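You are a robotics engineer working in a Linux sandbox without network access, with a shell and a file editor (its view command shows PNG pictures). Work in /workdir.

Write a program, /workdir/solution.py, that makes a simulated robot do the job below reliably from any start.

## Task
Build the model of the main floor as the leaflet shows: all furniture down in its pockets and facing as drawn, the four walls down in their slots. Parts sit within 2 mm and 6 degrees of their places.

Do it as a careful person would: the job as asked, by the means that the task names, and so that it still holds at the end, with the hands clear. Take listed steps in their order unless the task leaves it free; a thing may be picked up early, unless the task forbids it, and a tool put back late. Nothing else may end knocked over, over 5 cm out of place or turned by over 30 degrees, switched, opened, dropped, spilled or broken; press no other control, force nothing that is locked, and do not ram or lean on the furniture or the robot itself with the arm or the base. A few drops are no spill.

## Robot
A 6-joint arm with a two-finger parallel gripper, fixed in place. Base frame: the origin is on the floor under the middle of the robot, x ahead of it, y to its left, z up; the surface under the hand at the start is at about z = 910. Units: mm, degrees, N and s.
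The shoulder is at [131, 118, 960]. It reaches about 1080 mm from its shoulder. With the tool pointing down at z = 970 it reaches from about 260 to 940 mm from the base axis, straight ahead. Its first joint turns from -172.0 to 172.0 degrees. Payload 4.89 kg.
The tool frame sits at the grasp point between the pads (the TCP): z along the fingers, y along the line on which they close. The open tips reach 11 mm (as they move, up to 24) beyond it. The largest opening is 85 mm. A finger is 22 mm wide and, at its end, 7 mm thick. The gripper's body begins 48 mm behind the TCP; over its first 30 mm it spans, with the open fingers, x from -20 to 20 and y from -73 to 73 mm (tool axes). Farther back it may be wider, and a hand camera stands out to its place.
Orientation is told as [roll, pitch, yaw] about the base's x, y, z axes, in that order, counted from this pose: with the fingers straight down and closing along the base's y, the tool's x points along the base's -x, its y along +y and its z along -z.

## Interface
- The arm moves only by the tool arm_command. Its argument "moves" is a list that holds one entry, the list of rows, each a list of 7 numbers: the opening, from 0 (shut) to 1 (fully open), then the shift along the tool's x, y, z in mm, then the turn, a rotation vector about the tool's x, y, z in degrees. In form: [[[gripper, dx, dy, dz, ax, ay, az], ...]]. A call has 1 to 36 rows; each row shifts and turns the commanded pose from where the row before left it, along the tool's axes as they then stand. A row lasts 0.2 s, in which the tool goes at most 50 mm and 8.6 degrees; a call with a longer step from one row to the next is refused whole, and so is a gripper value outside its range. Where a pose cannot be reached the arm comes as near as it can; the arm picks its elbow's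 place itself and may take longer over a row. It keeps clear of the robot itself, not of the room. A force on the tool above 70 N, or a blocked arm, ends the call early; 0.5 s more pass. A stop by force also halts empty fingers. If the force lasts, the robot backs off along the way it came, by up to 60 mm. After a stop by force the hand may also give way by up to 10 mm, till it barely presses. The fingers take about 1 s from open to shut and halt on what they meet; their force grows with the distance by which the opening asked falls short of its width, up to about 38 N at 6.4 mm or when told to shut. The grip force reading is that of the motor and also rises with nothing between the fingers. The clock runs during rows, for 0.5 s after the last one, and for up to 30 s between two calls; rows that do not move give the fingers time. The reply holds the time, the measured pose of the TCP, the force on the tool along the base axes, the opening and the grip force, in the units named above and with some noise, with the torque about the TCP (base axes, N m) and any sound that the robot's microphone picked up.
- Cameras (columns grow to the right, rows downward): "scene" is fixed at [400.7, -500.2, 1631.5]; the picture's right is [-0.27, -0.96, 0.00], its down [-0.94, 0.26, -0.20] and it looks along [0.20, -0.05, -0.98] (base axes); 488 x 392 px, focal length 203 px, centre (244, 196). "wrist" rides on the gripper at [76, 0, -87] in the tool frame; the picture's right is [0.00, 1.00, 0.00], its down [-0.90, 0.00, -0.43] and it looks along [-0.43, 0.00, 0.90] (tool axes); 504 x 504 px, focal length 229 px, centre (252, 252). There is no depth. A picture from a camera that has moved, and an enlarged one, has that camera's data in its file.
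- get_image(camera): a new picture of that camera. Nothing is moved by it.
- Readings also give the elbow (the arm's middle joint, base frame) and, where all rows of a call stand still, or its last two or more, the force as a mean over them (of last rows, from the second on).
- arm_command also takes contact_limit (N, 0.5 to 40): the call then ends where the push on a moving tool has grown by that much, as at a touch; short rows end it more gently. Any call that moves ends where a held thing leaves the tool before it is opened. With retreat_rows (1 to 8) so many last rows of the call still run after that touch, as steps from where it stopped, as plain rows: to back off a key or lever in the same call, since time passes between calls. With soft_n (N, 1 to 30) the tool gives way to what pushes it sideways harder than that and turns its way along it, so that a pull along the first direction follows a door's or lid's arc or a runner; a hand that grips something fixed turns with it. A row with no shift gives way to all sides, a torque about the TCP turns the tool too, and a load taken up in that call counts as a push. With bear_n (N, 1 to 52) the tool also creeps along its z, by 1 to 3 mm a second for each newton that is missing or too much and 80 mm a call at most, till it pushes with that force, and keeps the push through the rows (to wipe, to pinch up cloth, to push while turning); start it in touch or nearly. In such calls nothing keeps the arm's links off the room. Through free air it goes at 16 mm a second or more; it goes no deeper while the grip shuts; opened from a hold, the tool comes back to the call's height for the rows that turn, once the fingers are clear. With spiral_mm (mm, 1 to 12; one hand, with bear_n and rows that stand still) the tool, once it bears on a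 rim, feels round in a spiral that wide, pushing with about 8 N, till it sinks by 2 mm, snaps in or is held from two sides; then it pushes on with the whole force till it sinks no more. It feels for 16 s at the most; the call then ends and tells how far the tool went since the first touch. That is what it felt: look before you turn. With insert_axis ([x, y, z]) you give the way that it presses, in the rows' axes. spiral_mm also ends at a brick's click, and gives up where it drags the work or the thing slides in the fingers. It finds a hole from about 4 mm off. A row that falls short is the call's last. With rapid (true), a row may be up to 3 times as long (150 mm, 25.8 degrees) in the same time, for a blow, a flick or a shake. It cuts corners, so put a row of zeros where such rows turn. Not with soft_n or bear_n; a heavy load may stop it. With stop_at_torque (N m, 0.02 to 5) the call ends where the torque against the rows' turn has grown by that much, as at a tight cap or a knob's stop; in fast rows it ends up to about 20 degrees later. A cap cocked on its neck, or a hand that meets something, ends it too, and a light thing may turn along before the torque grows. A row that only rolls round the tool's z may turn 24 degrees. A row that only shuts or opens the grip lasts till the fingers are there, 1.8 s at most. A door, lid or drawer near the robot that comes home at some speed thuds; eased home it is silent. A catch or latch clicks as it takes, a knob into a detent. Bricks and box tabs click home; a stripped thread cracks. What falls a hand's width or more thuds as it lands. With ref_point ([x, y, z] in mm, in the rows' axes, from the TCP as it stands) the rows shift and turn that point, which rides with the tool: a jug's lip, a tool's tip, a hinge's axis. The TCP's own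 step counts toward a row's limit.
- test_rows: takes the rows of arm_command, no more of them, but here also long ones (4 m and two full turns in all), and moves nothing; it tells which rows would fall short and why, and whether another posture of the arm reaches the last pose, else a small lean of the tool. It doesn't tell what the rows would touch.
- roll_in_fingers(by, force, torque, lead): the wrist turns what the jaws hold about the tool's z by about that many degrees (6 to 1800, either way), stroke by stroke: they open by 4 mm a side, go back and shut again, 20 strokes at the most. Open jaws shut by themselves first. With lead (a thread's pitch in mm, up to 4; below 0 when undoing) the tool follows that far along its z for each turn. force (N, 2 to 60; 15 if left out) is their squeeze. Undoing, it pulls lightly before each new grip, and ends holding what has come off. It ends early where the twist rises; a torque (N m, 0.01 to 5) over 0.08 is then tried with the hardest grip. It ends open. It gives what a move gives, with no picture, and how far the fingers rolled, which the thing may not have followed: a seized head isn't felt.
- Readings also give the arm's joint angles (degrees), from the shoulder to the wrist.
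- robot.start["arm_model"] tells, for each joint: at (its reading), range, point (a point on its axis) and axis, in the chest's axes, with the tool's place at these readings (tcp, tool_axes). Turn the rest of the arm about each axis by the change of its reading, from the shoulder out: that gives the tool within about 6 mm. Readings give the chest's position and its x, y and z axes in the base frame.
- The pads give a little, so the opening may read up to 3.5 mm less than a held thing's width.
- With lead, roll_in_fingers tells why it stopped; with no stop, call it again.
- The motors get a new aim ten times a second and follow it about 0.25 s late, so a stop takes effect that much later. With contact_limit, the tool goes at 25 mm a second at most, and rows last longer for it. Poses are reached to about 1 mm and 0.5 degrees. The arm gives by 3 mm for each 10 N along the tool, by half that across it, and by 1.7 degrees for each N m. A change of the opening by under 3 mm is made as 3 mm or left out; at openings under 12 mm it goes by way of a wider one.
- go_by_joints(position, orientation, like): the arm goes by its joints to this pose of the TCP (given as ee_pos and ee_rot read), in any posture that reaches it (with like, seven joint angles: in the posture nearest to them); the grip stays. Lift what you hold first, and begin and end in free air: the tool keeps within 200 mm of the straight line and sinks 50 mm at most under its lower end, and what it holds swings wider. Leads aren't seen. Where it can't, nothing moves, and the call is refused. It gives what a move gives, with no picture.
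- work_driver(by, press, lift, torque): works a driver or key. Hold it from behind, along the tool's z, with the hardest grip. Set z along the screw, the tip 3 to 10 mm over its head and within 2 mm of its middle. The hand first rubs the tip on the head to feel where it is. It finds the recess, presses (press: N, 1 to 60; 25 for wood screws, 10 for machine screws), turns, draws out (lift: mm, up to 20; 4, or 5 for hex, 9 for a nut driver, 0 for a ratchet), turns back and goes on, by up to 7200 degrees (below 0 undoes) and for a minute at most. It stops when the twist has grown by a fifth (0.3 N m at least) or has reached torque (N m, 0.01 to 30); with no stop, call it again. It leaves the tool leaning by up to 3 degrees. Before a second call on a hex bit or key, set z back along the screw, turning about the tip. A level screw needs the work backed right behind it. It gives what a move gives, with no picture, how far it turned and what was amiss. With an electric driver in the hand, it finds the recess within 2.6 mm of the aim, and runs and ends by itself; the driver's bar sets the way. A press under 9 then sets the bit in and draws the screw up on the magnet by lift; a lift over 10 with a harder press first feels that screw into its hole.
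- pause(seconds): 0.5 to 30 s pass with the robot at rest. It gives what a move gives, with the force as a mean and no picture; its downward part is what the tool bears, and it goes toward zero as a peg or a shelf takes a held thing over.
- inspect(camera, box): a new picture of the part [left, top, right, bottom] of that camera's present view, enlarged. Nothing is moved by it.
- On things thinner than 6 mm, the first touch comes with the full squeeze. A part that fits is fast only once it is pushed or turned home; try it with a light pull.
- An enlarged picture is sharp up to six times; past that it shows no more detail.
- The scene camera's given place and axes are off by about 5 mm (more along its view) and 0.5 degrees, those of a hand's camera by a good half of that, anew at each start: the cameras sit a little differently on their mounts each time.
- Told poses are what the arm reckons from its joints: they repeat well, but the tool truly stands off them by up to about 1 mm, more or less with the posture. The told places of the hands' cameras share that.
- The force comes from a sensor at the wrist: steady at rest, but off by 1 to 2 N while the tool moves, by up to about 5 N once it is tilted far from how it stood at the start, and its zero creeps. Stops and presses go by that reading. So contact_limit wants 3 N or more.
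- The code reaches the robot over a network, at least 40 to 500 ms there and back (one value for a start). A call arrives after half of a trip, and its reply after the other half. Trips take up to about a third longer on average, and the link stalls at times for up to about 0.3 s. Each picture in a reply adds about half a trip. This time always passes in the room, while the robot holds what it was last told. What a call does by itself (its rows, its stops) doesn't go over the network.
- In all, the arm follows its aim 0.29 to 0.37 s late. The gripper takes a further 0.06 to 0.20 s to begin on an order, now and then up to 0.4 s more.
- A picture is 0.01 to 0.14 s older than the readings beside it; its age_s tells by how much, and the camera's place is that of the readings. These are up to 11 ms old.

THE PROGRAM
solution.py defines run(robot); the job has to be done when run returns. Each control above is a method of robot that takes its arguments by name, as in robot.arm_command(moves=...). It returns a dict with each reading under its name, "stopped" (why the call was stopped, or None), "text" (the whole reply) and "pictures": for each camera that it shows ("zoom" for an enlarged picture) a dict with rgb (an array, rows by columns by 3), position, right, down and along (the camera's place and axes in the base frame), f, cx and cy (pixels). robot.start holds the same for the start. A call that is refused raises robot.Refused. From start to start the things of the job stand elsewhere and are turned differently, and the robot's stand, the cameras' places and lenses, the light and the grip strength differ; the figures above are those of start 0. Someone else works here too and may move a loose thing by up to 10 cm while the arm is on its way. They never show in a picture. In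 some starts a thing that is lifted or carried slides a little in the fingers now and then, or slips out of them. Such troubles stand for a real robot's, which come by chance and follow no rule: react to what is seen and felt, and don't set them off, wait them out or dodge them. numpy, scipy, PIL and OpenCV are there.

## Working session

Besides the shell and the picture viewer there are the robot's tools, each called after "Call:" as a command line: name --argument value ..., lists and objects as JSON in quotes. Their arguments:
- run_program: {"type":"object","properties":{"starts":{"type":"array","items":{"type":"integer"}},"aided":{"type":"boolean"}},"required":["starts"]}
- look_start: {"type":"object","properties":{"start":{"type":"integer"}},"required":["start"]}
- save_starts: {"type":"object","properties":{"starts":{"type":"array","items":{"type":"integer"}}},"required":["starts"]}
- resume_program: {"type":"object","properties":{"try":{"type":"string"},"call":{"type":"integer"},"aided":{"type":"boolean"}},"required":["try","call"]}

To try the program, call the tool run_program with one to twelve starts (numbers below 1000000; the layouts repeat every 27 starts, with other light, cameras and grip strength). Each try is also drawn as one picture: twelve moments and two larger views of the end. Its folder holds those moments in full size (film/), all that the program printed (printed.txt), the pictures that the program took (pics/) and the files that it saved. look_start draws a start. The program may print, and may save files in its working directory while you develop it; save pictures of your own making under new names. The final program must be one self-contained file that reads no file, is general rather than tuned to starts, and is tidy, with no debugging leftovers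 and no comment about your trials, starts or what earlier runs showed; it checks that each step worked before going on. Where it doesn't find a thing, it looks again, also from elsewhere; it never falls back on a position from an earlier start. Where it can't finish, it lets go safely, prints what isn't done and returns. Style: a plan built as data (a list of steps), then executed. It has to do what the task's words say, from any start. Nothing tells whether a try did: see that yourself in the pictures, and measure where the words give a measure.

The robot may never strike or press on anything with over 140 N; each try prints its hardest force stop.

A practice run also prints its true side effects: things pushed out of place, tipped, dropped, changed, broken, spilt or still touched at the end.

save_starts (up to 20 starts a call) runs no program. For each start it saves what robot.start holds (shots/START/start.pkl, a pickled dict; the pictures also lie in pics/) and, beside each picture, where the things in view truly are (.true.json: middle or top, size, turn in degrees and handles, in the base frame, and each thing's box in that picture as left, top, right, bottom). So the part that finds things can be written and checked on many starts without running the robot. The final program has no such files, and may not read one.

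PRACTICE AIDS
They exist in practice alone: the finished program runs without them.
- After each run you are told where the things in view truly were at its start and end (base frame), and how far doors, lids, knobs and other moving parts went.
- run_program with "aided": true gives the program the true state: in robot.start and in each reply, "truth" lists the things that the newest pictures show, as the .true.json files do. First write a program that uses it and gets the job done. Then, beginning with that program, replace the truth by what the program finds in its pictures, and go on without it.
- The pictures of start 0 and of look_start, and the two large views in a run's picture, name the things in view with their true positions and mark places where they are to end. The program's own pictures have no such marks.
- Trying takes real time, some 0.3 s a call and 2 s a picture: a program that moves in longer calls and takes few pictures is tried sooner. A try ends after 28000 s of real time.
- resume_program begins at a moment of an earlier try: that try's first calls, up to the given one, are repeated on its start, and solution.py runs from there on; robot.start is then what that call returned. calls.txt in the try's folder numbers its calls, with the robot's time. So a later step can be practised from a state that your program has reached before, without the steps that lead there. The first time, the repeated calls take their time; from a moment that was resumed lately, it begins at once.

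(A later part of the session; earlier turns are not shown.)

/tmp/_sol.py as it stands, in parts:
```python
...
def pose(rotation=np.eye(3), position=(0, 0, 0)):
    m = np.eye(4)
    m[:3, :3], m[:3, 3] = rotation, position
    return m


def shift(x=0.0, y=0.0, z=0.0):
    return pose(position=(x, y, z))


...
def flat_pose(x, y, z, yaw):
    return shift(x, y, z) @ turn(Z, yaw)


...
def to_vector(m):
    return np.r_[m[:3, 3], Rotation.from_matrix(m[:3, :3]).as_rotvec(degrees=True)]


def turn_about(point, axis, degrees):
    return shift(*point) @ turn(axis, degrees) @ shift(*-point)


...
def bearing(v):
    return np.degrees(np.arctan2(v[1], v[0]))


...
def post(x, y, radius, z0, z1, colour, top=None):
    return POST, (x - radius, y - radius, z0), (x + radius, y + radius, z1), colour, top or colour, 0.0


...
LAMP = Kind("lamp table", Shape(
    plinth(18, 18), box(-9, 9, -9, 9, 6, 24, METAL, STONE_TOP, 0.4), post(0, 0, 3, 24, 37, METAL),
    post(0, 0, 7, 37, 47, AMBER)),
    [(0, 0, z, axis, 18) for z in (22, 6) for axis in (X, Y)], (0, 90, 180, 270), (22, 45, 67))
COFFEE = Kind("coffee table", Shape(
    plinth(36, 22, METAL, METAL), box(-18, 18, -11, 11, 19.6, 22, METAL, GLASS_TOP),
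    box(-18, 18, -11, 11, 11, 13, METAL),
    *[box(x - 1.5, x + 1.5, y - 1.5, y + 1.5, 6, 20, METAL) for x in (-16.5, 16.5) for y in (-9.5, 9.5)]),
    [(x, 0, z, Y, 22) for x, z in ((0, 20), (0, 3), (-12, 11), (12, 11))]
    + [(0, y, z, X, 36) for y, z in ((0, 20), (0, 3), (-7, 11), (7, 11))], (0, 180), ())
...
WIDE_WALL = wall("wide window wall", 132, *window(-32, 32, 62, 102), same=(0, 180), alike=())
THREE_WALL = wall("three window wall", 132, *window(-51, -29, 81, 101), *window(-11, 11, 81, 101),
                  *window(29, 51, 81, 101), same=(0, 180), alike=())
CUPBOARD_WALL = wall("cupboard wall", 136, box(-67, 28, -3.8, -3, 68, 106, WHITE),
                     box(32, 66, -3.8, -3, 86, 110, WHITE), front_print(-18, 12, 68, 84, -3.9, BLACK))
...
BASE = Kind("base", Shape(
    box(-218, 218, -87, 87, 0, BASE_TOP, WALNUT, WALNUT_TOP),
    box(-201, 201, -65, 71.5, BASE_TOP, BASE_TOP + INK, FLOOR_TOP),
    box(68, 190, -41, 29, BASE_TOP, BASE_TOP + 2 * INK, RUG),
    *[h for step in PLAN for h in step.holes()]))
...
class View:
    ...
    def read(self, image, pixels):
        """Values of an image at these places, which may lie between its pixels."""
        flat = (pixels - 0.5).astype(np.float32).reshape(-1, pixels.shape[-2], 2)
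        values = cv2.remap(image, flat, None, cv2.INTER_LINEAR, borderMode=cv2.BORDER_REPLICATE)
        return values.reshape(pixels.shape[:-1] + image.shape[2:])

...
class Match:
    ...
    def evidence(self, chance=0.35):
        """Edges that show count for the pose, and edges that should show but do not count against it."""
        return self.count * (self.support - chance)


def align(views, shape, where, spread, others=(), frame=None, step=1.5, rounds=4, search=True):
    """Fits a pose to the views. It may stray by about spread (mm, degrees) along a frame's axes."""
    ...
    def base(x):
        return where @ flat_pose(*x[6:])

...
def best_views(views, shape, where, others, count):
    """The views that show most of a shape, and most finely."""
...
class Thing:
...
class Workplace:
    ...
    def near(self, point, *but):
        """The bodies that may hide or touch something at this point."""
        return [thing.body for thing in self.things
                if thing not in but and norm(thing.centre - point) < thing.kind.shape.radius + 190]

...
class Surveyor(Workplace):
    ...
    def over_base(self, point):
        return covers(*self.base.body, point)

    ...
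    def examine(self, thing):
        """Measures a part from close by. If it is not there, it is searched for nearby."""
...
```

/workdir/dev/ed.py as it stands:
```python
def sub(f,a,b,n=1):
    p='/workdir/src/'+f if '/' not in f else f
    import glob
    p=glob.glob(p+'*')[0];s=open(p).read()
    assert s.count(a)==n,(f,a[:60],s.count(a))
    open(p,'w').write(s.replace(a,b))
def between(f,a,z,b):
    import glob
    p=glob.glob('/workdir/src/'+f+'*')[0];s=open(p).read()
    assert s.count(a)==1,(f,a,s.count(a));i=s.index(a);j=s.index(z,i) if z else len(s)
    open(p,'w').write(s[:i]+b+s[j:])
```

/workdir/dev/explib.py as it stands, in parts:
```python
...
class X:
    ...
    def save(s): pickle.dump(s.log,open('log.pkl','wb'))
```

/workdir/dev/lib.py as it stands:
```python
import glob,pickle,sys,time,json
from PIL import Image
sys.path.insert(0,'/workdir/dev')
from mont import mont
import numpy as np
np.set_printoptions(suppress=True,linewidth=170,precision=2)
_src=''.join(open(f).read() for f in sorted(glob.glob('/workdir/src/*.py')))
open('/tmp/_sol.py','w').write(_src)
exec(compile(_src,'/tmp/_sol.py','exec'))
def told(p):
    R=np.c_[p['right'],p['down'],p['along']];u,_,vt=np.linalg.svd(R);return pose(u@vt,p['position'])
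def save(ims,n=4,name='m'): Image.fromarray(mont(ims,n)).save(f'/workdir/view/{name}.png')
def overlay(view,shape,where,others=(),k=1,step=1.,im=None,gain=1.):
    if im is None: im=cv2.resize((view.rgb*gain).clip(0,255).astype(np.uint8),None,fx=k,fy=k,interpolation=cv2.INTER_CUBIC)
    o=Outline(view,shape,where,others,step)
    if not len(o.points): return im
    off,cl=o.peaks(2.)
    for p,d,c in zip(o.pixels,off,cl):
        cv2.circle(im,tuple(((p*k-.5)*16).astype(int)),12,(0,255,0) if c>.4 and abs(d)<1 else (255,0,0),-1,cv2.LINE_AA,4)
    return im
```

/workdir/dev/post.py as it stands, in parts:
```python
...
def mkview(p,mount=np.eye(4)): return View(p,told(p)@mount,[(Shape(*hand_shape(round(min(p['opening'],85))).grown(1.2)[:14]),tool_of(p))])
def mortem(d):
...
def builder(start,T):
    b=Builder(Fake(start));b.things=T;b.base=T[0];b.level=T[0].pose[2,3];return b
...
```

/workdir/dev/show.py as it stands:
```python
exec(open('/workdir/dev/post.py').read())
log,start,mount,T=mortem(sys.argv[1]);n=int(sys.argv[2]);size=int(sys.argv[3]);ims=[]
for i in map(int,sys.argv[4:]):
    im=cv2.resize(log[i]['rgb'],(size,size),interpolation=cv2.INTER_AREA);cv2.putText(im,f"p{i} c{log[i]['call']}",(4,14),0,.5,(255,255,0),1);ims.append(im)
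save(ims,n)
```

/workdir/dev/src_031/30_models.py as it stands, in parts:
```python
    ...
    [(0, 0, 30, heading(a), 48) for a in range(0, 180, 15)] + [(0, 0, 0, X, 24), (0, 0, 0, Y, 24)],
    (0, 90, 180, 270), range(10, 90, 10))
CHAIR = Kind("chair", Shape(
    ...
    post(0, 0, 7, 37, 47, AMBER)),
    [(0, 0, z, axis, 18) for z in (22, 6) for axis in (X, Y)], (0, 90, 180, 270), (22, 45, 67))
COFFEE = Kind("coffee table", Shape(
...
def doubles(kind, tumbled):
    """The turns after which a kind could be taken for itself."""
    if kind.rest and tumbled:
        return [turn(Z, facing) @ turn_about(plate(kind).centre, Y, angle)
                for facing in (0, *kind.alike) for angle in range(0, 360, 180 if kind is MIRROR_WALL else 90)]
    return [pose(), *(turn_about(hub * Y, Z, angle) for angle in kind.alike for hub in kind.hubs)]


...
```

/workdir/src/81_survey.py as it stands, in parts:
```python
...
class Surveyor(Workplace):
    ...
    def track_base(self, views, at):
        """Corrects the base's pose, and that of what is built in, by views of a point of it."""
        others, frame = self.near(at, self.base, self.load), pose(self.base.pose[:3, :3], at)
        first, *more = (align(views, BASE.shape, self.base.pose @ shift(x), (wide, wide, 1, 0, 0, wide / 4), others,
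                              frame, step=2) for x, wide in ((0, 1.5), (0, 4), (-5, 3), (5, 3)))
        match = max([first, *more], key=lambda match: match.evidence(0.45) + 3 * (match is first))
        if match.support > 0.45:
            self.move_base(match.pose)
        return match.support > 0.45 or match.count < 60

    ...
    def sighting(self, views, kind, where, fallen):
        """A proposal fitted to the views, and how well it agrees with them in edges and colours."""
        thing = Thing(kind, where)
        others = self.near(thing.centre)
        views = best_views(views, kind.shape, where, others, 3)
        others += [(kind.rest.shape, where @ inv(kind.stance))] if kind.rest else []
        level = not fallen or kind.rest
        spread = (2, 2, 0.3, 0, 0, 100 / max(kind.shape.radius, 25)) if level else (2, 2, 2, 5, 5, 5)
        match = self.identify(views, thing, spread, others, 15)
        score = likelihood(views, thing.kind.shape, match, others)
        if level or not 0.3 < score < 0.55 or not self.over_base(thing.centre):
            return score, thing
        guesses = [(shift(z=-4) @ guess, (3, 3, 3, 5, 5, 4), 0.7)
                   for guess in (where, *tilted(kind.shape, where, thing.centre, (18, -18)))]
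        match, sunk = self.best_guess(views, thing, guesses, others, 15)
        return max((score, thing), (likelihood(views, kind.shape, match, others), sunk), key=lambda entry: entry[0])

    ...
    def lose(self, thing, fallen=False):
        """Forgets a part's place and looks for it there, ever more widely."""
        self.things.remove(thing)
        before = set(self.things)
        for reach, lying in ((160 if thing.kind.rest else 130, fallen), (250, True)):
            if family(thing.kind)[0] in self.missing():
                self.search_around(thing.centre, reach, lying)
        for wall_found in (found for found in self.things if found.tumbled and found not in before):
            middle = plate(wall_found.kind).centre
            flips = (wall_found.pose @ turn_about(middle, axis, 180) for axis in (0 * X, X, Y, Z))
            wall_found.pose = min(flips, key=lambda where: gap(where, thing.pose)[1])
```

Call:
run_program --starts '[95,83,85,89,92,96]'

```text
start 95: the program ran to its end; ended at 1895 s after 640 calls; force stops 0; side effects: none; picture: runs/032_start95/film.png
truly, at the start (base frame, mm): model base middle [363.0, -467.0, 920.0], turned 54.0 degrees; model sink counter middle [559.0, -102.0, 935.0], turned -114.0 degrees; model range middle [669.0, -233.0, 935.0], turned -174.0 degrees; model fridge middle [4.0, -872.0, 947.0], turned -122.0 degrees; model island middle [764.0, -388.0, 931.0], turned -171.0 degrees; model dining table middle [829.0, -305.0, 928.0], turned -61.0 degrees; model chair middle [94.0, -613.0, 931.0], turned -170.0 degrees; model chair middle [89.0, -704.0, 931.0], turned 116.0 degrees; model chair middle [688.0, -150.0, 931.0], turned -59.0 degrees; model chair middle [758.0, -196.0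, 931.0], turned 28.0 degrees; model sofa middle [137.0, -842.0, 929.0], turned -153.0 degrees; model coffee table middle [289.0, -980.0, 921.0], turned 43.0 degrees; model lamp table middle [1.0, -588.0, 933.0], turned 55.0 degrees; model mirror wall middle [512.0, -710.0, 977.0], turned -136.0 degrees; model cupboard wall middle [633.0, -507.0, 977.0], turned -147.0 degrees; model wide window wall middle [620.0, -321.0, 977.0], turned -61.0 degrees
truly, at the end (base frame, mm): model base middle [362.0, -467.0, 920.0], turned 54.0 degrees; model sink counter middle [238.0, -609.0, 949.0], turned 145.0 degrees; model range middle [234.0, -548.0, 949.0], turned 54.0 degrees; model fridge middle [268.0, -506.0, 961.0], turned 54.0 degrees; model island middle [328.0, -564.0, 945.0], turned 54.0 degrees; model dining table middle [366.0, -459.0, 942.0], turned -124.0 degrees; model chair middle [334.0, -437.0, 945.0], turned 54.0 degrees; model chair middle [343.0, -492.0, 945.0], turned 145.0 degrees; model chair middle [390.0, -427.0, 945.0], turned -35.0 degrees; model chair middle [399.0, -483.0, 945.0], turned -126.0 degrees; model sofa middle [425.0, -341.0, 943.0], turned 54.0 degrees; model coffee table middle [432.0, -371.0, 935.0], turned 54.0 degrees; model lamp table middle [354.0, -384.0, 947.0], turned 54.0 degrees; model mirror wall middle [343.0, -366.0, 979.0], turned 54.0 degrees; model cupboard wall middle [224.0, -530.0, 979.0], turned 54.0 degrees; model wide window wall middle [240.0, -633.0, 979.0], turned -36.0 degrees
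[0 p0 154s] survey edge [-45.08 206.  ] level 910.7 n=22 missing []
   [91] STOP stopped in row 33: the held thing left the tool; the commanded pose is now the measured one [-0.2  1.4  0.7]
range: it slipped out of the fingers
   [139] STOP stopped in row 18: the held thing left the tool; the commanded pose is now the measured one [ 0.4 -0.1  0.4]
sink counter: it slipped out of the fingers
   [268] STOP stopped in row 18: the held thing left the tool; the commanded pose is now the measured one [-0.3  1.8 -0.1]
chair: it slipped out of the fingers
[279 p108 847s] plan lean 10 w20 tw0 cost 10.4+1.7+1.6 STAGE
[295 p113 899s] plan lean 40 w20 tw30 cost 7.8+7.0+0.7 STAGE
   [410] taps [5.8, 0.8, 0.8] True
[418 p157 1242s] examine 0 0.08/497 sofa [ 136. -842.  929.] yaw -153 up 1.00
[459 p174 1374s] plan lean 40 w36 tw0 cost 3.4+1.0+0.9 STAGE
[621 p228 1968s] straighten three window wall
peak MB 576

start 83: the program ran to its end; ended at 1741 s after 608 calls; force stops 0; side effects: none; picture: runs/032_start83/film.png
truly, at the start (base frame, mm): model base middle [645.0, -56.0, 920.0], turned -88.0 degrees; model sink counter middle [472.0, 208.0, 935.0], turned 107.0 degrees; model range middle [527.0, 345.0, 935.0], turned -19.0 degrees; model fridge middle [532.0, -348.0, 947.0], turned -132.0 degrees; model island middle [822.0, 300.0, 931.0], turned 168.0 degrees; model dining table middle [622.0, 407.0, 928.0], turned -130.0 degrees; model chair middle [707.0, -461.0, 931.0], turned -4.0 degrees; model chair middle [675.0, -510.0, 931.0], turned 72.0 degrees; model chair middle [780.0, 187.0, 931.0], turned -9.0 degrees; model sofa middle [885.0, -430.0, 929.0], turned -45.0 degrees; model coffee table middle [722.0, -520.0, 921.0], turned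 -78.0 degrees; model lamp table middle [516.0, -438.0, 933.0], turned -86.0 degrees; model mirror wall middle [897.0, -145.0, 977.0], turned -108.0 degrees; model cupboard wall middle [825.0, 104.0, 977.0], turned -97.0 degrees; model wide window wall middle [631.0, 222.0, 977.0], turned 0.0 degrees; model three window wall middle [690.0, -389.0, 977.0], turned 17.0 degrees
truly, at the end (base frame, mm): model base middle [645.0, -56.0, 920.0], turned -88.0 degrees; model sink counter middle [657.0, 132.0, 949.0], turned 2.0 degrees; model range middle [698.0, 87.0, 949.0], turned -88.0 degrees; model fridge middle [696.0, 33.0, 961.0], turned -88.0 degrees; model island middle [613.0, 43.0, 945.0], turned -88.0 degrees; model dining table middle [647.0, -64.0, 942.0], turned -179.0 degrees; model chair middle [606.0, -66.0, 945.0], turned 92.0 degrees; model chair middle [649.0, -104.0, 945.0], turned -178.0 degrees; model chair middle [645.0, -24.0, 945.0], turned 2.0 degrees; model chair middle [686.0, -63.0, 945.0], turned -88.0 degrees; model sofa middle [674.0, -193.0, 943.0], turned -88.0 degrees; model coffee table middle [649.0, -173.0, 935.0], turned -88.0 degrees; model lamp table middle [703.0, -116.0, 947.0], turned 2.0 degrees; model mirror wall middle [723.0, -124.0, 979.0], turned -88.0 degrees; model cupboard wall middle [716.0, 79.0, 979.0], turned -88.0 degrees; model wide window wall middle [640.0, 150.0, 979.0], turned 2.0 degrees
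[0 p0 133s] survey edge [ -0.55 239.  ] level 911.5 n=22 missing []
   [60] STOP stopped in row 9: the held thing left the tool; the commanded pose is now the measured one [-0.5 -0.2 -0.4]
fridge: it slipped out of the fingers
[149 p62 408s] plan lean 0 w24 tw0 cost 0.0+0.5+0.6 STAGE
[241 p93 684s] feel_in stopped in row 3: it sank and bears agai
   [234] taps [4.8, 4.8, 4.8, 5.4, 4.6, 4.6, 5.1, -0.5] True
   [305] STOP stopped in row 36: the held thing left the tool; the commanded pose is now the measured one [-0.7 -0.3  0. ]
chair: it slipped out of the fingers
[316 p121 904s] plan lean 10 w20 tw0 cost 10.0+1.7+1.5 STAGE
[360 p137 1038s] plan lean 20 w20 tw15 cost 8.3+5.8+0.9 STAGE
   [388] taps [6.8, 7.5, 1.6, 1.6] True
peak MB 572

start 85: the program ran to its end; ended at 1498 s after 548 calls; force stops 0; side effects: none; picture: runs/032_start85/film.png
truly, at the start (base frame, mm): model base middle [659.0, -272.0, 920.0], turned -135.0 degrees; model sink counter middle [935.0, 197.0, 935.0], turned -70.0 degrees; model range middle [663.0, 33.0, 935.0], turned 180.0 degrees; model fridge middle [240.0, -480.0, 947.0], turned 66.0 degrees; model island middle [946.0, -177.0, 931.0], turned 140.0 degrees; model dining table middle [565.0, -184.0, 928.0], turned 138.0 degrees; model chair middle [644.0, -640.0, 931.0], turned -154.0 degrees; model chair middle [381.0, -473.0, 931.0], turned -167.0 degrees; model chair middle [867.0, 169.0, 931.0], turned 142.0 degrees; model chair middle [924.0, 38.0, 931.0], turned 72.0 degrees; model sofa middle [409.0, -644.0, 929.0], turned -90.0 degrees; model coffee table middle [357.0, -396.0, 921.0], turned 125.0 degrees; model lamp table middle [190.0, -418.0, 933.0], turned 69.0 degrees; model mirror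 wall middle [756.0, -463.0, 977.0], turned -161.0 degrees; model cupboard wall middle [860.0, -265.0, 977.0], turned -134.0 degrees; model wide window wall middle [818.0, -44.0, 977.0], turned -53.0 degrees
truly, at the end (base frame, mm): model base middle [659.0, -272.0, 920.0], turned -135.0 degrees; model sink counter middle [804.0, -151.0, 949.0], turned -45.0 degrees; model range middle [798.0, -213.0, 949.0], turned -134.0 degrees; model fridge middle [759.0, -248.0, 961.0], turned -134.0 degrees; model island middle [709.0, -181.0, 945.0], turned -134.0 degrees; model dining table middle [654.0, -278.0, 942.0], turned 136.0 degrees; model chair middle [682.0, -307.0, 945.0], turned -135.0 degrees; model chair middle [682.0, -251.0, 945.0], turned -45.0 degrees; model chair middle [626.0, -250.0, 945.0], turned 45.0 degrees; model chair middle [627.0, -307.0, 945.0], turned 135.0 degrees; model sofa middle [578.0, -388.0, 943.0], turned -134.0 degrees; model coffee table middle [576.0, -355.0, 935.0], turned 45.0 degrees; model lamp table middle [655.0, -356.0, 947.0], turned 136.0 degrees; model mirror wall middle [662.0, -376.0, 979.0], turned -135.0 degrees; model cupboard wall middle [805.0, -231.0, 979.0], turned -135.0 degrees; model wide window wall middle [806.0, -127.0, 979.0], turned -45.0 degrees
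[0 p0 140s] survey edge [-44.37 206.  ] level 911.9 n=22 missing []
   [138] STOP stopped in row 18: the held thing left the tool; the commanded pose is now the measured one [-0.6 -1.2  0.8]
island: it slipped out of the fingers
[412 p158 1214s] straighten mirror wall
   [440] rim 2.5
   [472] rim 3.1
[515 p192 1578s] review mirror wall
[525 p197 1613s] straighten mirror wall
[537 p200 1643s] review wide window wall
peak MB 581

start 89: the program ran to its end; ended at 1793 s after 649 calls; force stops 0; side effects: none; picture: runs/032_start89/film.png
truly, at the start (base frame, mm): model base middle [624.0, -80.0, 920.0], turned -179.0 degrees; model sink counter middle [573.0, 363.0, 935.0], turned -170.0 degrees; model range middle [682.0, 122.0, 935.0], turned 174.0 degrees; model fridge middle [520.0, -233.0, 947.0], turned 25.0 degrees; model island middle [756.0, 338.0, 931.0], turned -38.0 degrees; model dining table middle [518.0, 232.0, 928.0], turned -22.0 degrees; model chair middle [727.0, -252.0, 931.0], turned -29.0 degrees; model chair middle [972.0, 78.0, 931.0], turned -107.0 degrees; model chair middle [882.0, 168.0, 931.0], turned 77.0 degrees; model sofa middle [543.0, -516.0, 929.0], turned 42.0 degrees; model coffee table middle [614.0, -299.0, 921.0], turned 157.0 degrees; model mirror wall middle [898.0, -205.0, 977.0], turned -96.0 degrees; model cupboard wall middle [904.0, 45.0, 977.0], turned -84.0 degrees; model wide window wall middle [755.0, 197.0, 977.0], turned 18.0 degrees; model three window wall middle [800.0, -371.0, 977.0], turned 25.0 degrees; wall rest middle [755.0, 197.0, 920.0], turned 18.0 degrees
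truly, at the end (base frame, mm): model base middle [624.0, -81.0, 920.0], turned -179.0 degrees; model sink counter middle [813.0, -97.0, 949.0], turned -89.0 degrees; model range middle [765.0, -136.0, 949.0], turned -179.0 degrees; model fridge middle [712.0, -134.0, 961.0], turned -180.0 degrees; model island middle [724.0, -50.0, 945.0], turned -180.0 degrees; model dining table middle [616.0, -81.0, 942.0], turned -89.0 degrees; model chair middle [617.0, -122.0, 945.0], turned -179.0 degrees; model chair middle [616.0, -41.0, 945.0], turned 0.0 degrees; model chair middle [576.0, -82.0, 945.0], turned 91.0 degrees; model chair middle [657.0, -81.0, 945.0], turned -89.0 degrees; model sofa middle [486.0, -105.0, 943.0], turned -179.0 degrees; model coffee table middle [506.0, -81.0, 935.0], turned -179.0 degrees; model lamp table middle [563.0, -136.0, 947.0], turned -89.0 degrees; model mirror wall middle [554.0, -156.0, 979.0], turned -179.0 degrees; model cupboard wall middle [757.0, -154.0, 979.0], turned -179.0 degrees; model wide window wall middle [831.0, -81.0, 979.0], turned -89.0 degrees
[52 p25 145s] search missing ['chair', 'lamp table']
[0 p0 190s] survey edge [ -0.08 287.  ] level 910.5 n=22 missing []
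[115 p53 267s] plan lean 20 w24 tw0 cost 0.4+0.8+0.6 STAGE
[286 p114 806s] plan lean 10 w20 tw15 cost 0.1+6.6+0.7 STAGE
   [292] STOP stopped in row 14: the held thing left the tool; the commanded pose is now the measured one [-0.4 -0.2  0.2]
chair: it slipped out of the fingers
[303 p120 855s] plan lean 10 w20 tw0 cost 14.4+2.5+1.5 STAGE
[319 p124 898s] plan lean 50 w20 tw0 cost 6.8+2.4+0.6 STAGE
   [370] STOP stopped in row 29: the held thing left the tool; the commanded pose is now the measured one [-0.3  0.5  0. ]
chair: it slipped out of the fingers
[381 p146 1100s] plan lean 41 w20 tw0 cost 7.8+1.5+0.6 STAGE
   [457] STOP stopped in row 9: the held thing left the tool; the commanded pose is now the measured one [ 0.2 -0.4  1.4]
sofa: it slipped out of the fingers
   [569] rim 2.8
peak MB 579

start 92: the program ran to its end; ended at 2503 s after 819 calls; force stops 0; side effects: none; picture: runs/032_start92/film.png
truly, at the start (base frame, mm): model base middle [348.0, -529.0, 920.0], turned -134.0 degrees; model sink counter middle [379.0, -304.0, 935.0], turned 62.0 degrees; model range middle [474.0, -92.0, 935.0], turned 74.0 degrees; model fridge middle [72.0, -574.0, 947.0], turned 20.0 degrees; model island middle [711.0, -142.0, 931.0], turned 16.0 degrees; model dining table middle [485.0, -232.0, 928.0], turned 24.0 degrees; model chair middle [19.0, -811.0, 931.0], turned -110.0 degrees; model chair middle [262.0, -833.0, 931.0], turned -167.0 degrees; model chair middle [767.0, -381.0, 931.0], turned -130.0 degrees; model chair middle [554.0, -110.0, 931.0], turned 39.0 degrees; model sofa middle [168.0, -1003.0, 929.0], turned 6.0 degrees; model coffee table middle [-25.0, -687.0, 921.0], turned 102.0 degrees; model lamp table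 middle [498.0, -816.0, 933.0], turned -153.0 degrees; model mirror wall middle [382.0, -722.0, 977.0], turned -142.0 degrees; model cupboard wall middle [542.0, -560.0, 977.0], turned -131.0 degrees; model wide window wall middle [604.0, -330.0, 977.0], turned -33.0 degrees
truly, at the end (base frame, mm): model base middle [348.0, -529.0, 920.0], turned -134.0 degrees; model sink counter middle [492.0, -407.0, 949.0], turned -44.0 degrees; model range middle [487.0, -468.0, 949.0], turned -134.0 degrees; model fridge middle [447.0, -504.0, 961.0], turned -134.0 degrees; model island middle [398.0, -437.0, 945.0], turned -134.0 degrees; model dining table middle [344.0, -534.0, 942.0], turned -45.0 degrees; model chair middle [316.0, -563.0, 945.0], turned 136.0 degrees; model chair middle [372.0, -563.0, 945.0], turned -134.0 degrees; model chair middle [371.0, -507.0, 945.0], turned -44.0 degrees; model chair middle [315.0, -507.0, 945.0], turned 46.0 degrees; model sofa middle [268.0, -645.0, 943.0], turned -134.0 degrees; model coffee table middle [266.0, -613.0, 935.0], turned 46.0 degrees; model lamp table middle [344.0, -611.0, 947.0], turned -134.0 degrees; model mirror wall middle [353.0, -632.0, 979.0], turned -134.0 degrees; model cupboard wall middle [495.0, -486.0, 979.0], turned -134.0 degrees; model wide window wall middle [494.0, -383.0, 979.0], turned -44.0 degrees
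[0 p0 153s] survey edge [-45.3 206. ] level 911.7 n=22 missing []
   [65] STOP stopped in row 23: the held thing left the tool; the commanded pose is now the measured one [-0.5  0.   1.2]
fridge: it slipped out of the fingers
   [83] STOP stopped in row 30: the held thing left the tool; the commanded pose is now the measured one [-1.1  2.2  5.6]
fridge: it slipped out of the fingers
   [155] STOP stopped in row 7: the held thing left the tool; the commanded pose is now the measured one [-0.8  1.   0.6]
sink counter: it slipped out of the fingers
[166 p66 489s] plan lean 20 w42 tw0 cost 10.7+1.0+0.5 STAGE
   [194] taps [5.6, 2.8, 2.6] True
[270 p104 817s] plan lean 9 w20 tw0 cost 0.5+2.5+0.5 STAGE
   [324] taps [5.3, 0.1, 0.1] True
   [345] STOP stopped in row 36: the held thing left the tool; the commanded pose is now the measured one [-1.7  0.4  0.2]
chair: it slipped out of the fingers
[423 p159 1316s] search missing ['lamp table']
[429 p162 1338s] search missing ['lamp table']
[412 p154 1338s] examine 0 0.45/367 lamp table [ 499. -816.  935.] yaw 17 up 1.00
[466 p179 1419s] search missing ['lamp table']
[529 p207 1580s] plan lean 30 w34 tw0 cost 1.8+3.5+2.5 STAGE
   [557] taps [5.4, -0.7, -0.8] True
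   [576] STOP stopped in row 14: the held thing left the tool; the commanded pose is now the measured one [-1.7  0.2  1.5]
coffee table: it slipped out of the fingers
[588 p226 1787s] plan lean 30 w22 tw0 cost 9.0+1.9+0.5 STAGE
   [594] STOP stopped in row 19: the held thing left the tool; the commanded pose is now the measured one [-1.1 -1.   1.3]
coffee table: it slipped out of the fingers
[631 p242 1948s] search missing ['coffee table']
[623 p238 1971s] examine 0 0.40/289 coffee table off -0.3 -0.3 0.6 -0.2 -0.1 0.1
[641 p247 1985s] plan lean 40 w36 tw0 cost 10.6+1.9+2.0 STAGE
   [667] rim -3.5
[712 p271 2222s] straighten mirror wall
   [739] rim 3.6
peak MB 627

start 96: the program ran to its end; ended at 1644 s after 547 calls; force stops 0; side effects: none; picture: runs/032_start96/film.png
truly, at the start (base frame, mm): model base middle [694.0, -32.0, 920.0], turned -92.0 degrees; model sink counter middle [586.0, 402.0, 935.0], turned 168.0 degrees; model range middle [736.0, 357.0, 935.0], turned -21.0 degrees; model fridge middle [782.0, -378.0, 947.0], turned 36.0 degrees; model island middle [837.0, 334.0, 931.0], turned -55.0 degrees; model dining table middle [457.0, 199.0, 928.0], turned -151.0 degrees; model chair middle [783.0, -495.0, 931.0], turned 69.0 degrees; model chair middle [598.0, -341.0, 931.0], turned 107.0 degrees; model chair middle [819.0, 421.0, 931.0], turned -84.0 degrees; model sofa middle [1083.0, -211.0, 929.0], turned 128.0 degrees; model coffee table middle [498.0, -121.0, 921.0], turned -24.0 degrees; model lamp table middle [533.0, -23.0, 933.0], turned -174.0 degrees; model mirror wall middle [839.0, -152.0, 977.0], turned -91.0 degrees; model cupboard wall middle [845.0, 116.0, 977.0], turned -78.0 degrees; model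 wide window wall middle [666.0, 246.0, 977.0], turned 2.0 degrees; model three window wall middle [723.0, -303.0, 977.0], turned -3.0 degrees
truly, at the end (base frame, mm): model base middle [694.0, -32.0, 920.0], turned -92.0 degrees; model sink counter middle [720.0, 155.0, 949.0], turned -3.0 degrees; model range middle [757.0, 106.0, 949.0], turned -92.0 degrees; model fridge middle [752.0, 53.0, 961.0], turned -93.0 degrees; model island middle [670.0, 69.0, 945.0], turned -92.0 degrees; model dining table middle [695.0, -40.0, 942.0], turned 177.0 degrees; model chair middle [694.0, -80.0, 945.0], turned 177.0 degrees; model chair middle [697.0, 0.0, 945.0], turned -2.0 degrees; model chair middle [655.0, -39.0, 945.0], turned 87.0 degrees; model chair middle [735.0, -42.0, 945.0], turned -93.0 degrees; model sofa middle [711.0, -172.0, 943.0], turned -93.0 degrees; model coffee table middle [689.0, -149.0, 935.0], turned -92.0 degrees; model lamp table middle [747.0, -96.0, 947.0], turned -92.0 degrees; model mirror wall middle [766.0, -105.0, 979.0], turned -92.0 degrees; model cupboard wall middle [775.0, 97.0, 979.0], turned -92.0 degrees; model wide window wall middle [706.0, 173.0, 979.0], turned -2.0 degrees
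[0 p0 132s] survey edge [  0.09 236.  ] level 911.1 n=22 missing []
   [143] taps [6.0, 6.9, 1.3, 1.1] True
[317 p123 899s] plan lean 40 w8 tw-15 cost 10.0+3.7+1.0 STAGE
   [370] taps [3.9, 3.7, -1.2, -1.2] True
[414 p156 1224s] straighten mirror wall
   [469 p173] base jump 0.6 -4.6 -3.9 0.0 0.0 -0.0
[515 p189 1591s] review mirror wall
[526 p194 1635s] straighten mirror wall
peak MB 576
```

```bash
cd /workdir; grep -n "" runs/032_start92/full.txt | sed -n '/lamp table/,$p' | head -48 | cut -c1-140; echo; grep -B4 -A4 "base jump" runs/032_start96/full.txt | cut -c1-140; python3 dev/show.py 032_start92 4 500 154 155 237 238 >/dev/null
```

```text
77:[423 p159 1316s] search missing ['lamp table']
78:[429 p162 1338s] search missing ['lamp table']
79:[412 p154 1338s] examine 0 0.45/367 lamp table [ 499. -816.  935.] yaw 17 up 1.00
80:[466 p179 1419s] search missing ['lamp table']
81:[500 p196 1491s] search missing []
82:[500 p196 1505s] examine 1 0.82/360 lamp table [ 499. -816.  935.] yaw 27 up 1.00
83:[504 p198 1506s] plan lean 10 w18 tw0 cost 0.1+1.2+1.2 
84:   [516] rim ok 0.1
85:   [518] taps ok [-0.4, -0.4] True
86:[523 p204 1564s] examine 1 0.65/260 lamp table off 0.0 1.0 0.3 0.3 -0.2 -0.0
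87:[525 p205 1573s] examine 1 0.81/583 sofa [  169. -1003.   930.] yaw 7 up 1.00
88:[529 p207 1580s] plan lean 30 w34 tw0 cost 1.8+3.5+2.5 STAGE
89:[542 p210 1617s] examine 1 0.73/637 sofa [  83. -500.  930.] yaw -0 up 1.00
90:[544 p211 1620s] plan lean 0 w36 tw0 cost 0.0+0.8+1.0 
91:   [555] rim ok -0.7
92:   [557] taps [5.4, -0.7, -0.8] True
93:[563 p217 1719s] examine 1 0.71/351 sofa off 0.4 0.5 -0.5 -0.1 -0.2 -0.1
94:[565 p218 1728s] examine 1 0.73/671 coffee table [ -24. -687.  922.] yaw 102 up 1.00
95:[569 p220 1732s] plan lean 10 w22 tw0 cost 0.1+0.6+2.9 
96:   [576] STOP stopped in row 14: the held thing left the tool; the commanded pose is now the measured one [-1.7  0.2  1.5]
97:coffee table: it slipped out of the fingers
98:[583 p224 1766s] search missing []
99:[583 p224 1780s] examine 1 0.67/964 coffee table [ 193. -535.  929.] yaw -142 up -0.00
100:[588 p226 1787s] plan lean 30 w22 tw0 cost 9.0+1.9+0.5 STAGE
101:   [594] STOP stopped in row 19: the held thing left the tool; the commanded pose is now the measured one [-1.1 -1.   1.3]
102:coffee table: it slipped out of the fingers
103:[601 p230 1828s] search missing []
104:[601 p230 1839s] examine 1 0.53/666 coffee table [ 147. -572.  922.] yaw 48 up 1.00
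105:[605 p232 1841s] plan lean 0 w36 tw0 cost 1.6+0.6+1.2 
106:   [616] rim ok -0.2
107:   [618] taps ok [0.1, 0.0] True
108:[631 p242 1948s] search missing ['coffee table']
109:[637 p245 1971s] search missing []
110:[623 p238 1971s] examine 0 0.40/289 coffee table off -0.3 -0.3 0.6 -0.2 -0.1 0.1
111:[637 p245 1983s] examine 1 0.67/640 coffee table [ 266. -613.  936.] yaw 46 up 0.00
112:[641 p247 1985s] plan lean 40 w36 tw0 cost 10.6+1.9+2.0 STAGE
113:[654 p250 2034s] examine 1 0.64/861 coffee table [   4. -599.  922.] yaw -39 up 1.00
114:[656 p251 2036s] plan lean 10 w22 tw0 cost 0.1+0.7+2.9 
115:   [663 p252] in hand -0.6 0.4 3.6 -0.1 0.4 0.3
116:   [667] rim -3.5
117:   [669] taps ok [4.8, -0.2] True
118:[674 p257 2103s] examine 1 0.67/592 coffee table off -0.4 0.3 -0.2 0.0 0.2 0.2
119:[682 p261 2128s] examine 1 0.77/263 mirror wall [ 383. -722.  978.] yaw -142 up 1.00
120:[686 p263 2129s] plan lean 10 w6 tw0 cost 1.3+0.6+0.6 
121:   [698] rim ok 0.3
122:[710 p270 2203s] examine 1 0.81/204 mirror wall off -0.1 0.1 -0.3 3.9 0.1 -0.0
123:[712 p271 2203s] plan lean 11 w6 tw0 cost 1.3+0.6+0.6 
124:[712 p271 2222s] straighten mirror wall

   [443] rim ok 0.4
[455 p168 1363s] examine 1 0.82/194 cupboard wall off -0.1 -3.9 -5.5 -0.2 0.1 -0.1
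[457 p169 1371s] examine 1 0.92/259 wide window wall [666. 245. 978.] yaw 2 up 1.00
[461 p171 1372s] plan lean 0 w6 tw0 cost 0.0+0.5+0.5 
   [469 p173] base jump 0.6 -4.6 -3.9 0.0 0.0 -0.0
   [472] rim ok 1.2
[484 p178 1465s] examine 1 0.88/247 wide window wall off 0.8 -0.4 -0.4 -0.1 -0.0 0.0
[486 p179 1472s] examine 1 0.79/293 three window wall [ 723. -303.  978.] yaw 177 up 1.00
[490 p181 1474s] plan lean 0 w6 tw0 cost 0.0+0.6+0.6 
```

View /workdir/view/m.png

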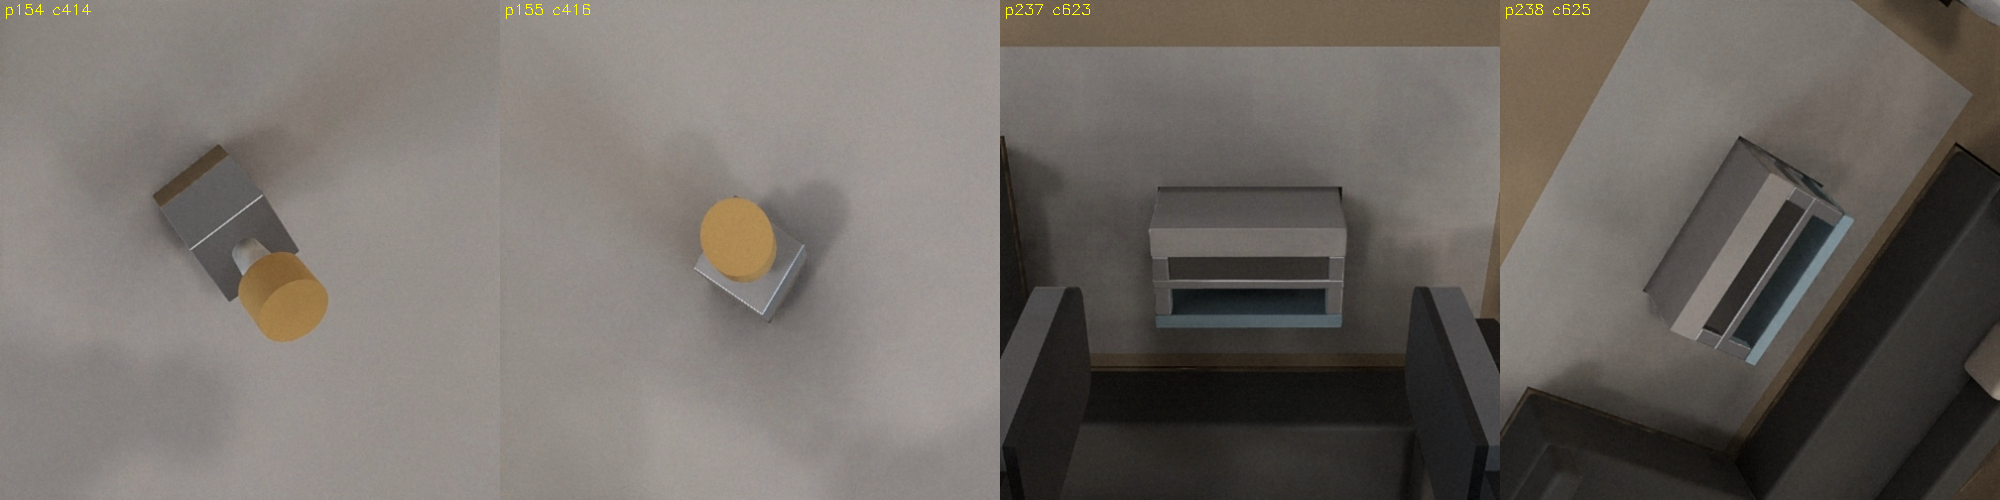

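```bash
cd /workdir; grep -B10 "base jump" runs/032_start96/full.txt | cut -c1-140; cat > /tmp/g11.py <<'E'
exec(open('/workdir/dev/post.py').read())
d='032_start96';log,start,mount,T=mortem(d);b=builder(start,T);B=T[0].pose.copy();print(B[:3,3])
C=[t for t in T if t.kind is CUPBOARD_WALL][0]
b.things=[t for t in T if t.kind not in (WIDE_WALL,THREE_WALL)]
for i in range(160,175): p=log[i];print(i,p['call'],np.round(p['ee_pos']),np.round(p['ee_rot']),round(p['opening']),round(p['f']))
ims=[]
for ids in ((168,167),):
    views=[mkview(log[i],mount) for i in ids];at=C.centre
    others,frame=b.near(at,b.base),pose(B[:3,:3],at)
    for S in (pose(),shift(0,4.6,3.9)):
      for x,wide in ((0,1.5),(0,4),(-5,3),(5,3)):
        m=align(views,BASE.shape,B@S@shift(x),(wide,wide,1,0,0,wide/4),[(s,B@S@inv(B)@w) for s,w in others],frame,step=2);print(to_vector(inv(B)@m.pose),round(m.support,3),round(m.count),round(m.evidence(.45)))
    ims+=[overlay(v,BASE.shape,B,others,step=2) for v in views]
save(ims+[log[i]['rgb'] for i in (163,166)],4)
E
OMP_NUM_THREADS=1 python3 /tmp/g11.py
```

```text
[412 p155 1205s] examine 1 0.79/255 mirror wall off -0.9 0.2 -0.7 -4.2 0.0 0.0
[414 p156 1206s] plan lean 11 w6 tw0 cost 1.3+0.7+0.7 
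[414 p156 1224s] straighten mirror wall
[424 p158 1241s] examine 1 0.89/200 mirror wall off -0.2 -0.3 -1.1 -0.0 -0.3 0.1
[427 p159 1256s] examine 1 0.77/301 cupboard wall [843. 116. 977.] yaw -79 up 1.00
[431 p161 1258s] plan lean 0 w6 tw0 cost 0.0+0.7+0.7 
   [443] rim ok 0.4
[455 p168 1363s] examine 1 0.82/194 cupboard wall off -0.1 -3.9 -5.5 -0.2 0.1 -0.1
[457 p169 1371s] examine 1 0.92/259 wide window wall [666. 245. 978.] yaw 2 up 1.00
[461 p171 1372s] plan lean 0 w6 tw0 cost 0.0+0.5+0.5 
   [469 p173] base jump 0.6 -4.6 -3.9 0.0 0.0 -0.0
[693.73 -32.01 911.9 ]
160 431 [ 833.  136. 1124.] [ -8.   6. 113.] 24 534
161 434 [ 844.  117. 1075.] [ -1.   0. -79.] 24 449
162 439 [ 796.   97. 1074.] [ -0.   0. -93.] 6 412
163 440 [ 796.   97. 1074.] [ -0.   0. -93.] 6 505
164 444 [ 781.   96. 1058.] [  0.   0. -92.] 6 408
165 445 [ 781.   96. 1058.] [  0.   0. -92.] 6 1376
166 446 [ 781.   96. 1058.] [  0.   0. -92.] 6 478
167 455 [ 777.   96. 1077.] [  0.   0. -93.] 24 447
168 457 [ 776.   39. 1134.] [ -16.  -14. -177.] 24 513
169 459 [ 656.  297. 1118.] [   7.  -15. -147.] 24 527
170 461 [ 711.  181. 1131.] [ -5.   8. -81.] 24 511
171 463 [ 666.  246. 1078.] [-0.  0.  2.] 24 458
172 468 [ 709.  196. 1077.] [-0.  0. -2.] 6 412
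173 469 [ 709.  196. 1077.] [-0.  0. -2.] 6 505
174 473 [ 705.  180. 1058.] [ 0.  0. -3.] 6 411
[-0.64 -0.42 -0.67  0.    0.   -0.08] 0.678 895 204
[-0.64 -0.42 -0.66  0.    0.   -0.08] 0.676 898 203
[-0.64 -0.42 -0.66  0.    0.   -0.08] 0.679 896 205
[ 8.04 -0.44 -0.57  0.    0.   -0.12] 0.551 894 90
[-0.58  3.41  3.29  0.    0.   -0.02] 0.619 809 136
[-0.58  3.39  3.27  0.    0.   -0.02] 0.613 820 133
[-0.58  3.41  3.29  0.    0.   -0.02] 0.62 808 137
[ 8.07  3.44  3.32  0.    0.   -0.02] 0.506 881 49
```

View /workdir/view/m.png

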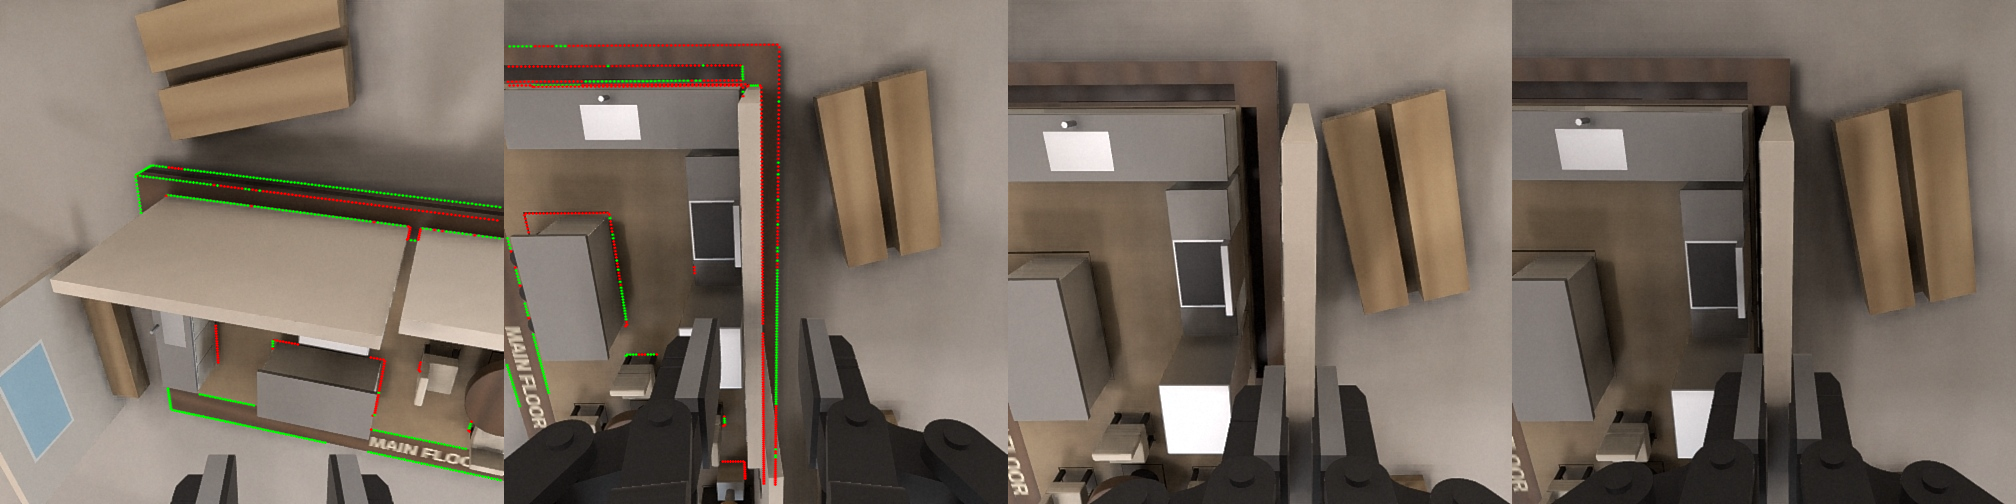

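```bash
cd /workdir && cp -r src dev/src_032 && python3 - <<'E'
exec(open('dev/ed.py').read())
sub('81_',"""        first, *more = (align(views, BASE.shape, self.base.pose @ shift(x), (wide, wide, 1, 0, 0, wide / 4), others,
                              frame, step=2) for x, wide in ((0, 1.5), (0, 4), (-5, 3), (5, 3)))
""","""        on_table = shift(z=self.level - self.base.pose[2, 3]) @ self.base.pose
        first, *more = (align(views, BASE.shape, on_table @ shift(x), (wide, wide, 0.7, 0, 0, wide / 4), others, frame,
                              step=2) for x, wide in ((0, 1.5), (0, 4), (-5, 3), (5, 3)))
""")
sub('30_',"(0, 90, 180, 270), (22, 45, 67))","(0, 90, 180, 270), range(10, 90, 10))")
sub('30_',"""    return [pose(), *(turn_about(hub * Y""","""    if kind is COFFEE and tumbled:      # it is as high as it is wide
        return [turn_about(kind.shape.centre, X, angle) for angle in range(0, 360, 90)]
    return [pose(), *(turn_about(hub * Y""")
sub('81_',"""        thing = Thing(kind, where)
        others = self.near(thing.centre)
        views = best_views(views, kind.shape, where, others, 3)
        others += [(kind.rest.shape, where @ inv(kind.stance))] if kind.rest else []
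        level = not fallen or kind.rest
        spread = (2, 2, 0.3, 0, 0, 100 / max(kind.shape.radius, 25)) if level else (2, 2, 2, 5, 5, 5)
""","""        thing = Thing(kind, where, tumbled=fallen and not kind.rest)
        others = self.near(thing.centre)
        views = best_views(views, kind.shape, where, others, 3)
        others += [(kind.rest.shape, where @ inv(kind.stance))] if kind.rest else []
        spread = (2, 2, 2, 5, 5, 5) if thing.tumbled else (2, 2, 0.3, 0, 0, 100 / max(kind.shape.radius, 25))
""")
sub('81_',"        if level or not 0.3 < score < 0.55 or not self.over_base(thing.centre):","        if not (thing.tumbled and 0.3 < score < 0.55 and self.over_base(thing.centre)):")
sub('81_',"for wall_found in (found for found in self.things if found.tumbled and found not in before):","for wall_found in (found for found in set(self.things) - before if found.kind.rest and found.tumbled):")
E
awk 'length>120' src/*.py; grep -n "tumbled" src/*.py
cat > /tmp/g12.py <<'E'
exec(open('/workdir/dev/post.py').read())
d='032_start92';log,start,mount,T=mortem(d);b=builder(start,T);lv=b.level;b.edge=(-45.3,206)
def ex(t,ids):
    b.things=[T[0],t];it=iter(ids);b.look=lambda *a,**k:mkview(log[next(it)],mount);b.lose=lambda t:print('lost')
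    t0=time.time();b.examine(t);print(t.kind.name,t.measured,t.known,t.centre,bearing(t.pose[:,0]),t.pose[2,:3],round(time.time()-t0))
ex(Thing(LAMP,flat_pose(499,-816,lv,17)),(154,155))
ex(Thing(COFFEE,flat_pose(147,-572,lv,48),tumbled=True),(230,230,231))
ex(Thing(COFFEE,flat_pose(-24,-687,lv,102),tumbled=True),(218,218,219))
ex(Thing(COFFEE,flat_pose(4,-599,lv,-39),tumbled=True,view=mkview(log[249],mount)),(250,250))
t=[t for t in T if t.kind is COFFEE][0];ex(Thing(COFFEE,t.pose,tumbled=True,view=mkview(log[256],mount)),(257,257))
E
OMP_NUM_THREADS=1 python3 /tmp/g12.py
```

```text
src/30_models.py:187:def doubles(kind, tumbled):
src/30_models.py:189:    if kind.rest and tumbled:
src/30_models.py:192:    if kind is COFFEE and tumbled:      # it is as high as it is wide
src/80_room.py:14:    tumbled: bool = False   # whether it may have come to lie any way up
src/81_survey.py:175:        if thing.kind.rest and not thing.tumbled and not self.seat_of(thing.kind, thing.pose):
src/81_survey.py:217:        thing = Thing(kind, where, tumbled=fallen and not kind.rest)
src/81_survey.py:221:        spread = (2, 2, 2, 5, 5, 5) if thing.tumbled else (2, 2, 0.3, 0, 0, 100 / max(kind.shape.radius, 25))
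src/81_survey.py:224:        if not (thing.tumbled and 0.3 < score < 0.55 and self.over_base(thing.centre)):
src/81_survey.py:237:        return likelihood(views, shape, match, others), Thing(kind, match.pose, tumbled=True)
src/81_survey.py:257:        for kind, turned in [(kind, turned) for kind in kinds for turned in doubles(kind, thing.tumbled)][1:]:
src/81_survey.py:278:        sides = np.split(bearing(thing.pose[:, 1]) + np.array([160, 200, -20, 20]), 1 + thing.tumbled)
src/81_survey.py:309:        for wall_found in (found for found in set(self.things) - before if found.kind.rest and found.tumbled):
lamp table True True [ 499.33 -816.22  934.46] 26.798441509370097 [-0.  0.  1.] 1
coffee table True True [ 147.26 -572.13  922.08] 47.659801462348526 [ 0.01  1.   -0.  ] 2
coffee table True True [ -24.07 -686.63  922.06] 102.00921116537414 [0. 0. 1.] 2
coffee table True False [   3.73 -598.69  921.96] -39.34254561424301 [ 0. -0.  1.] 4
coffee table True False [ 267.01 -612.5   936.44] -133.75849295061712 [-0.  0.  1.] 6
```

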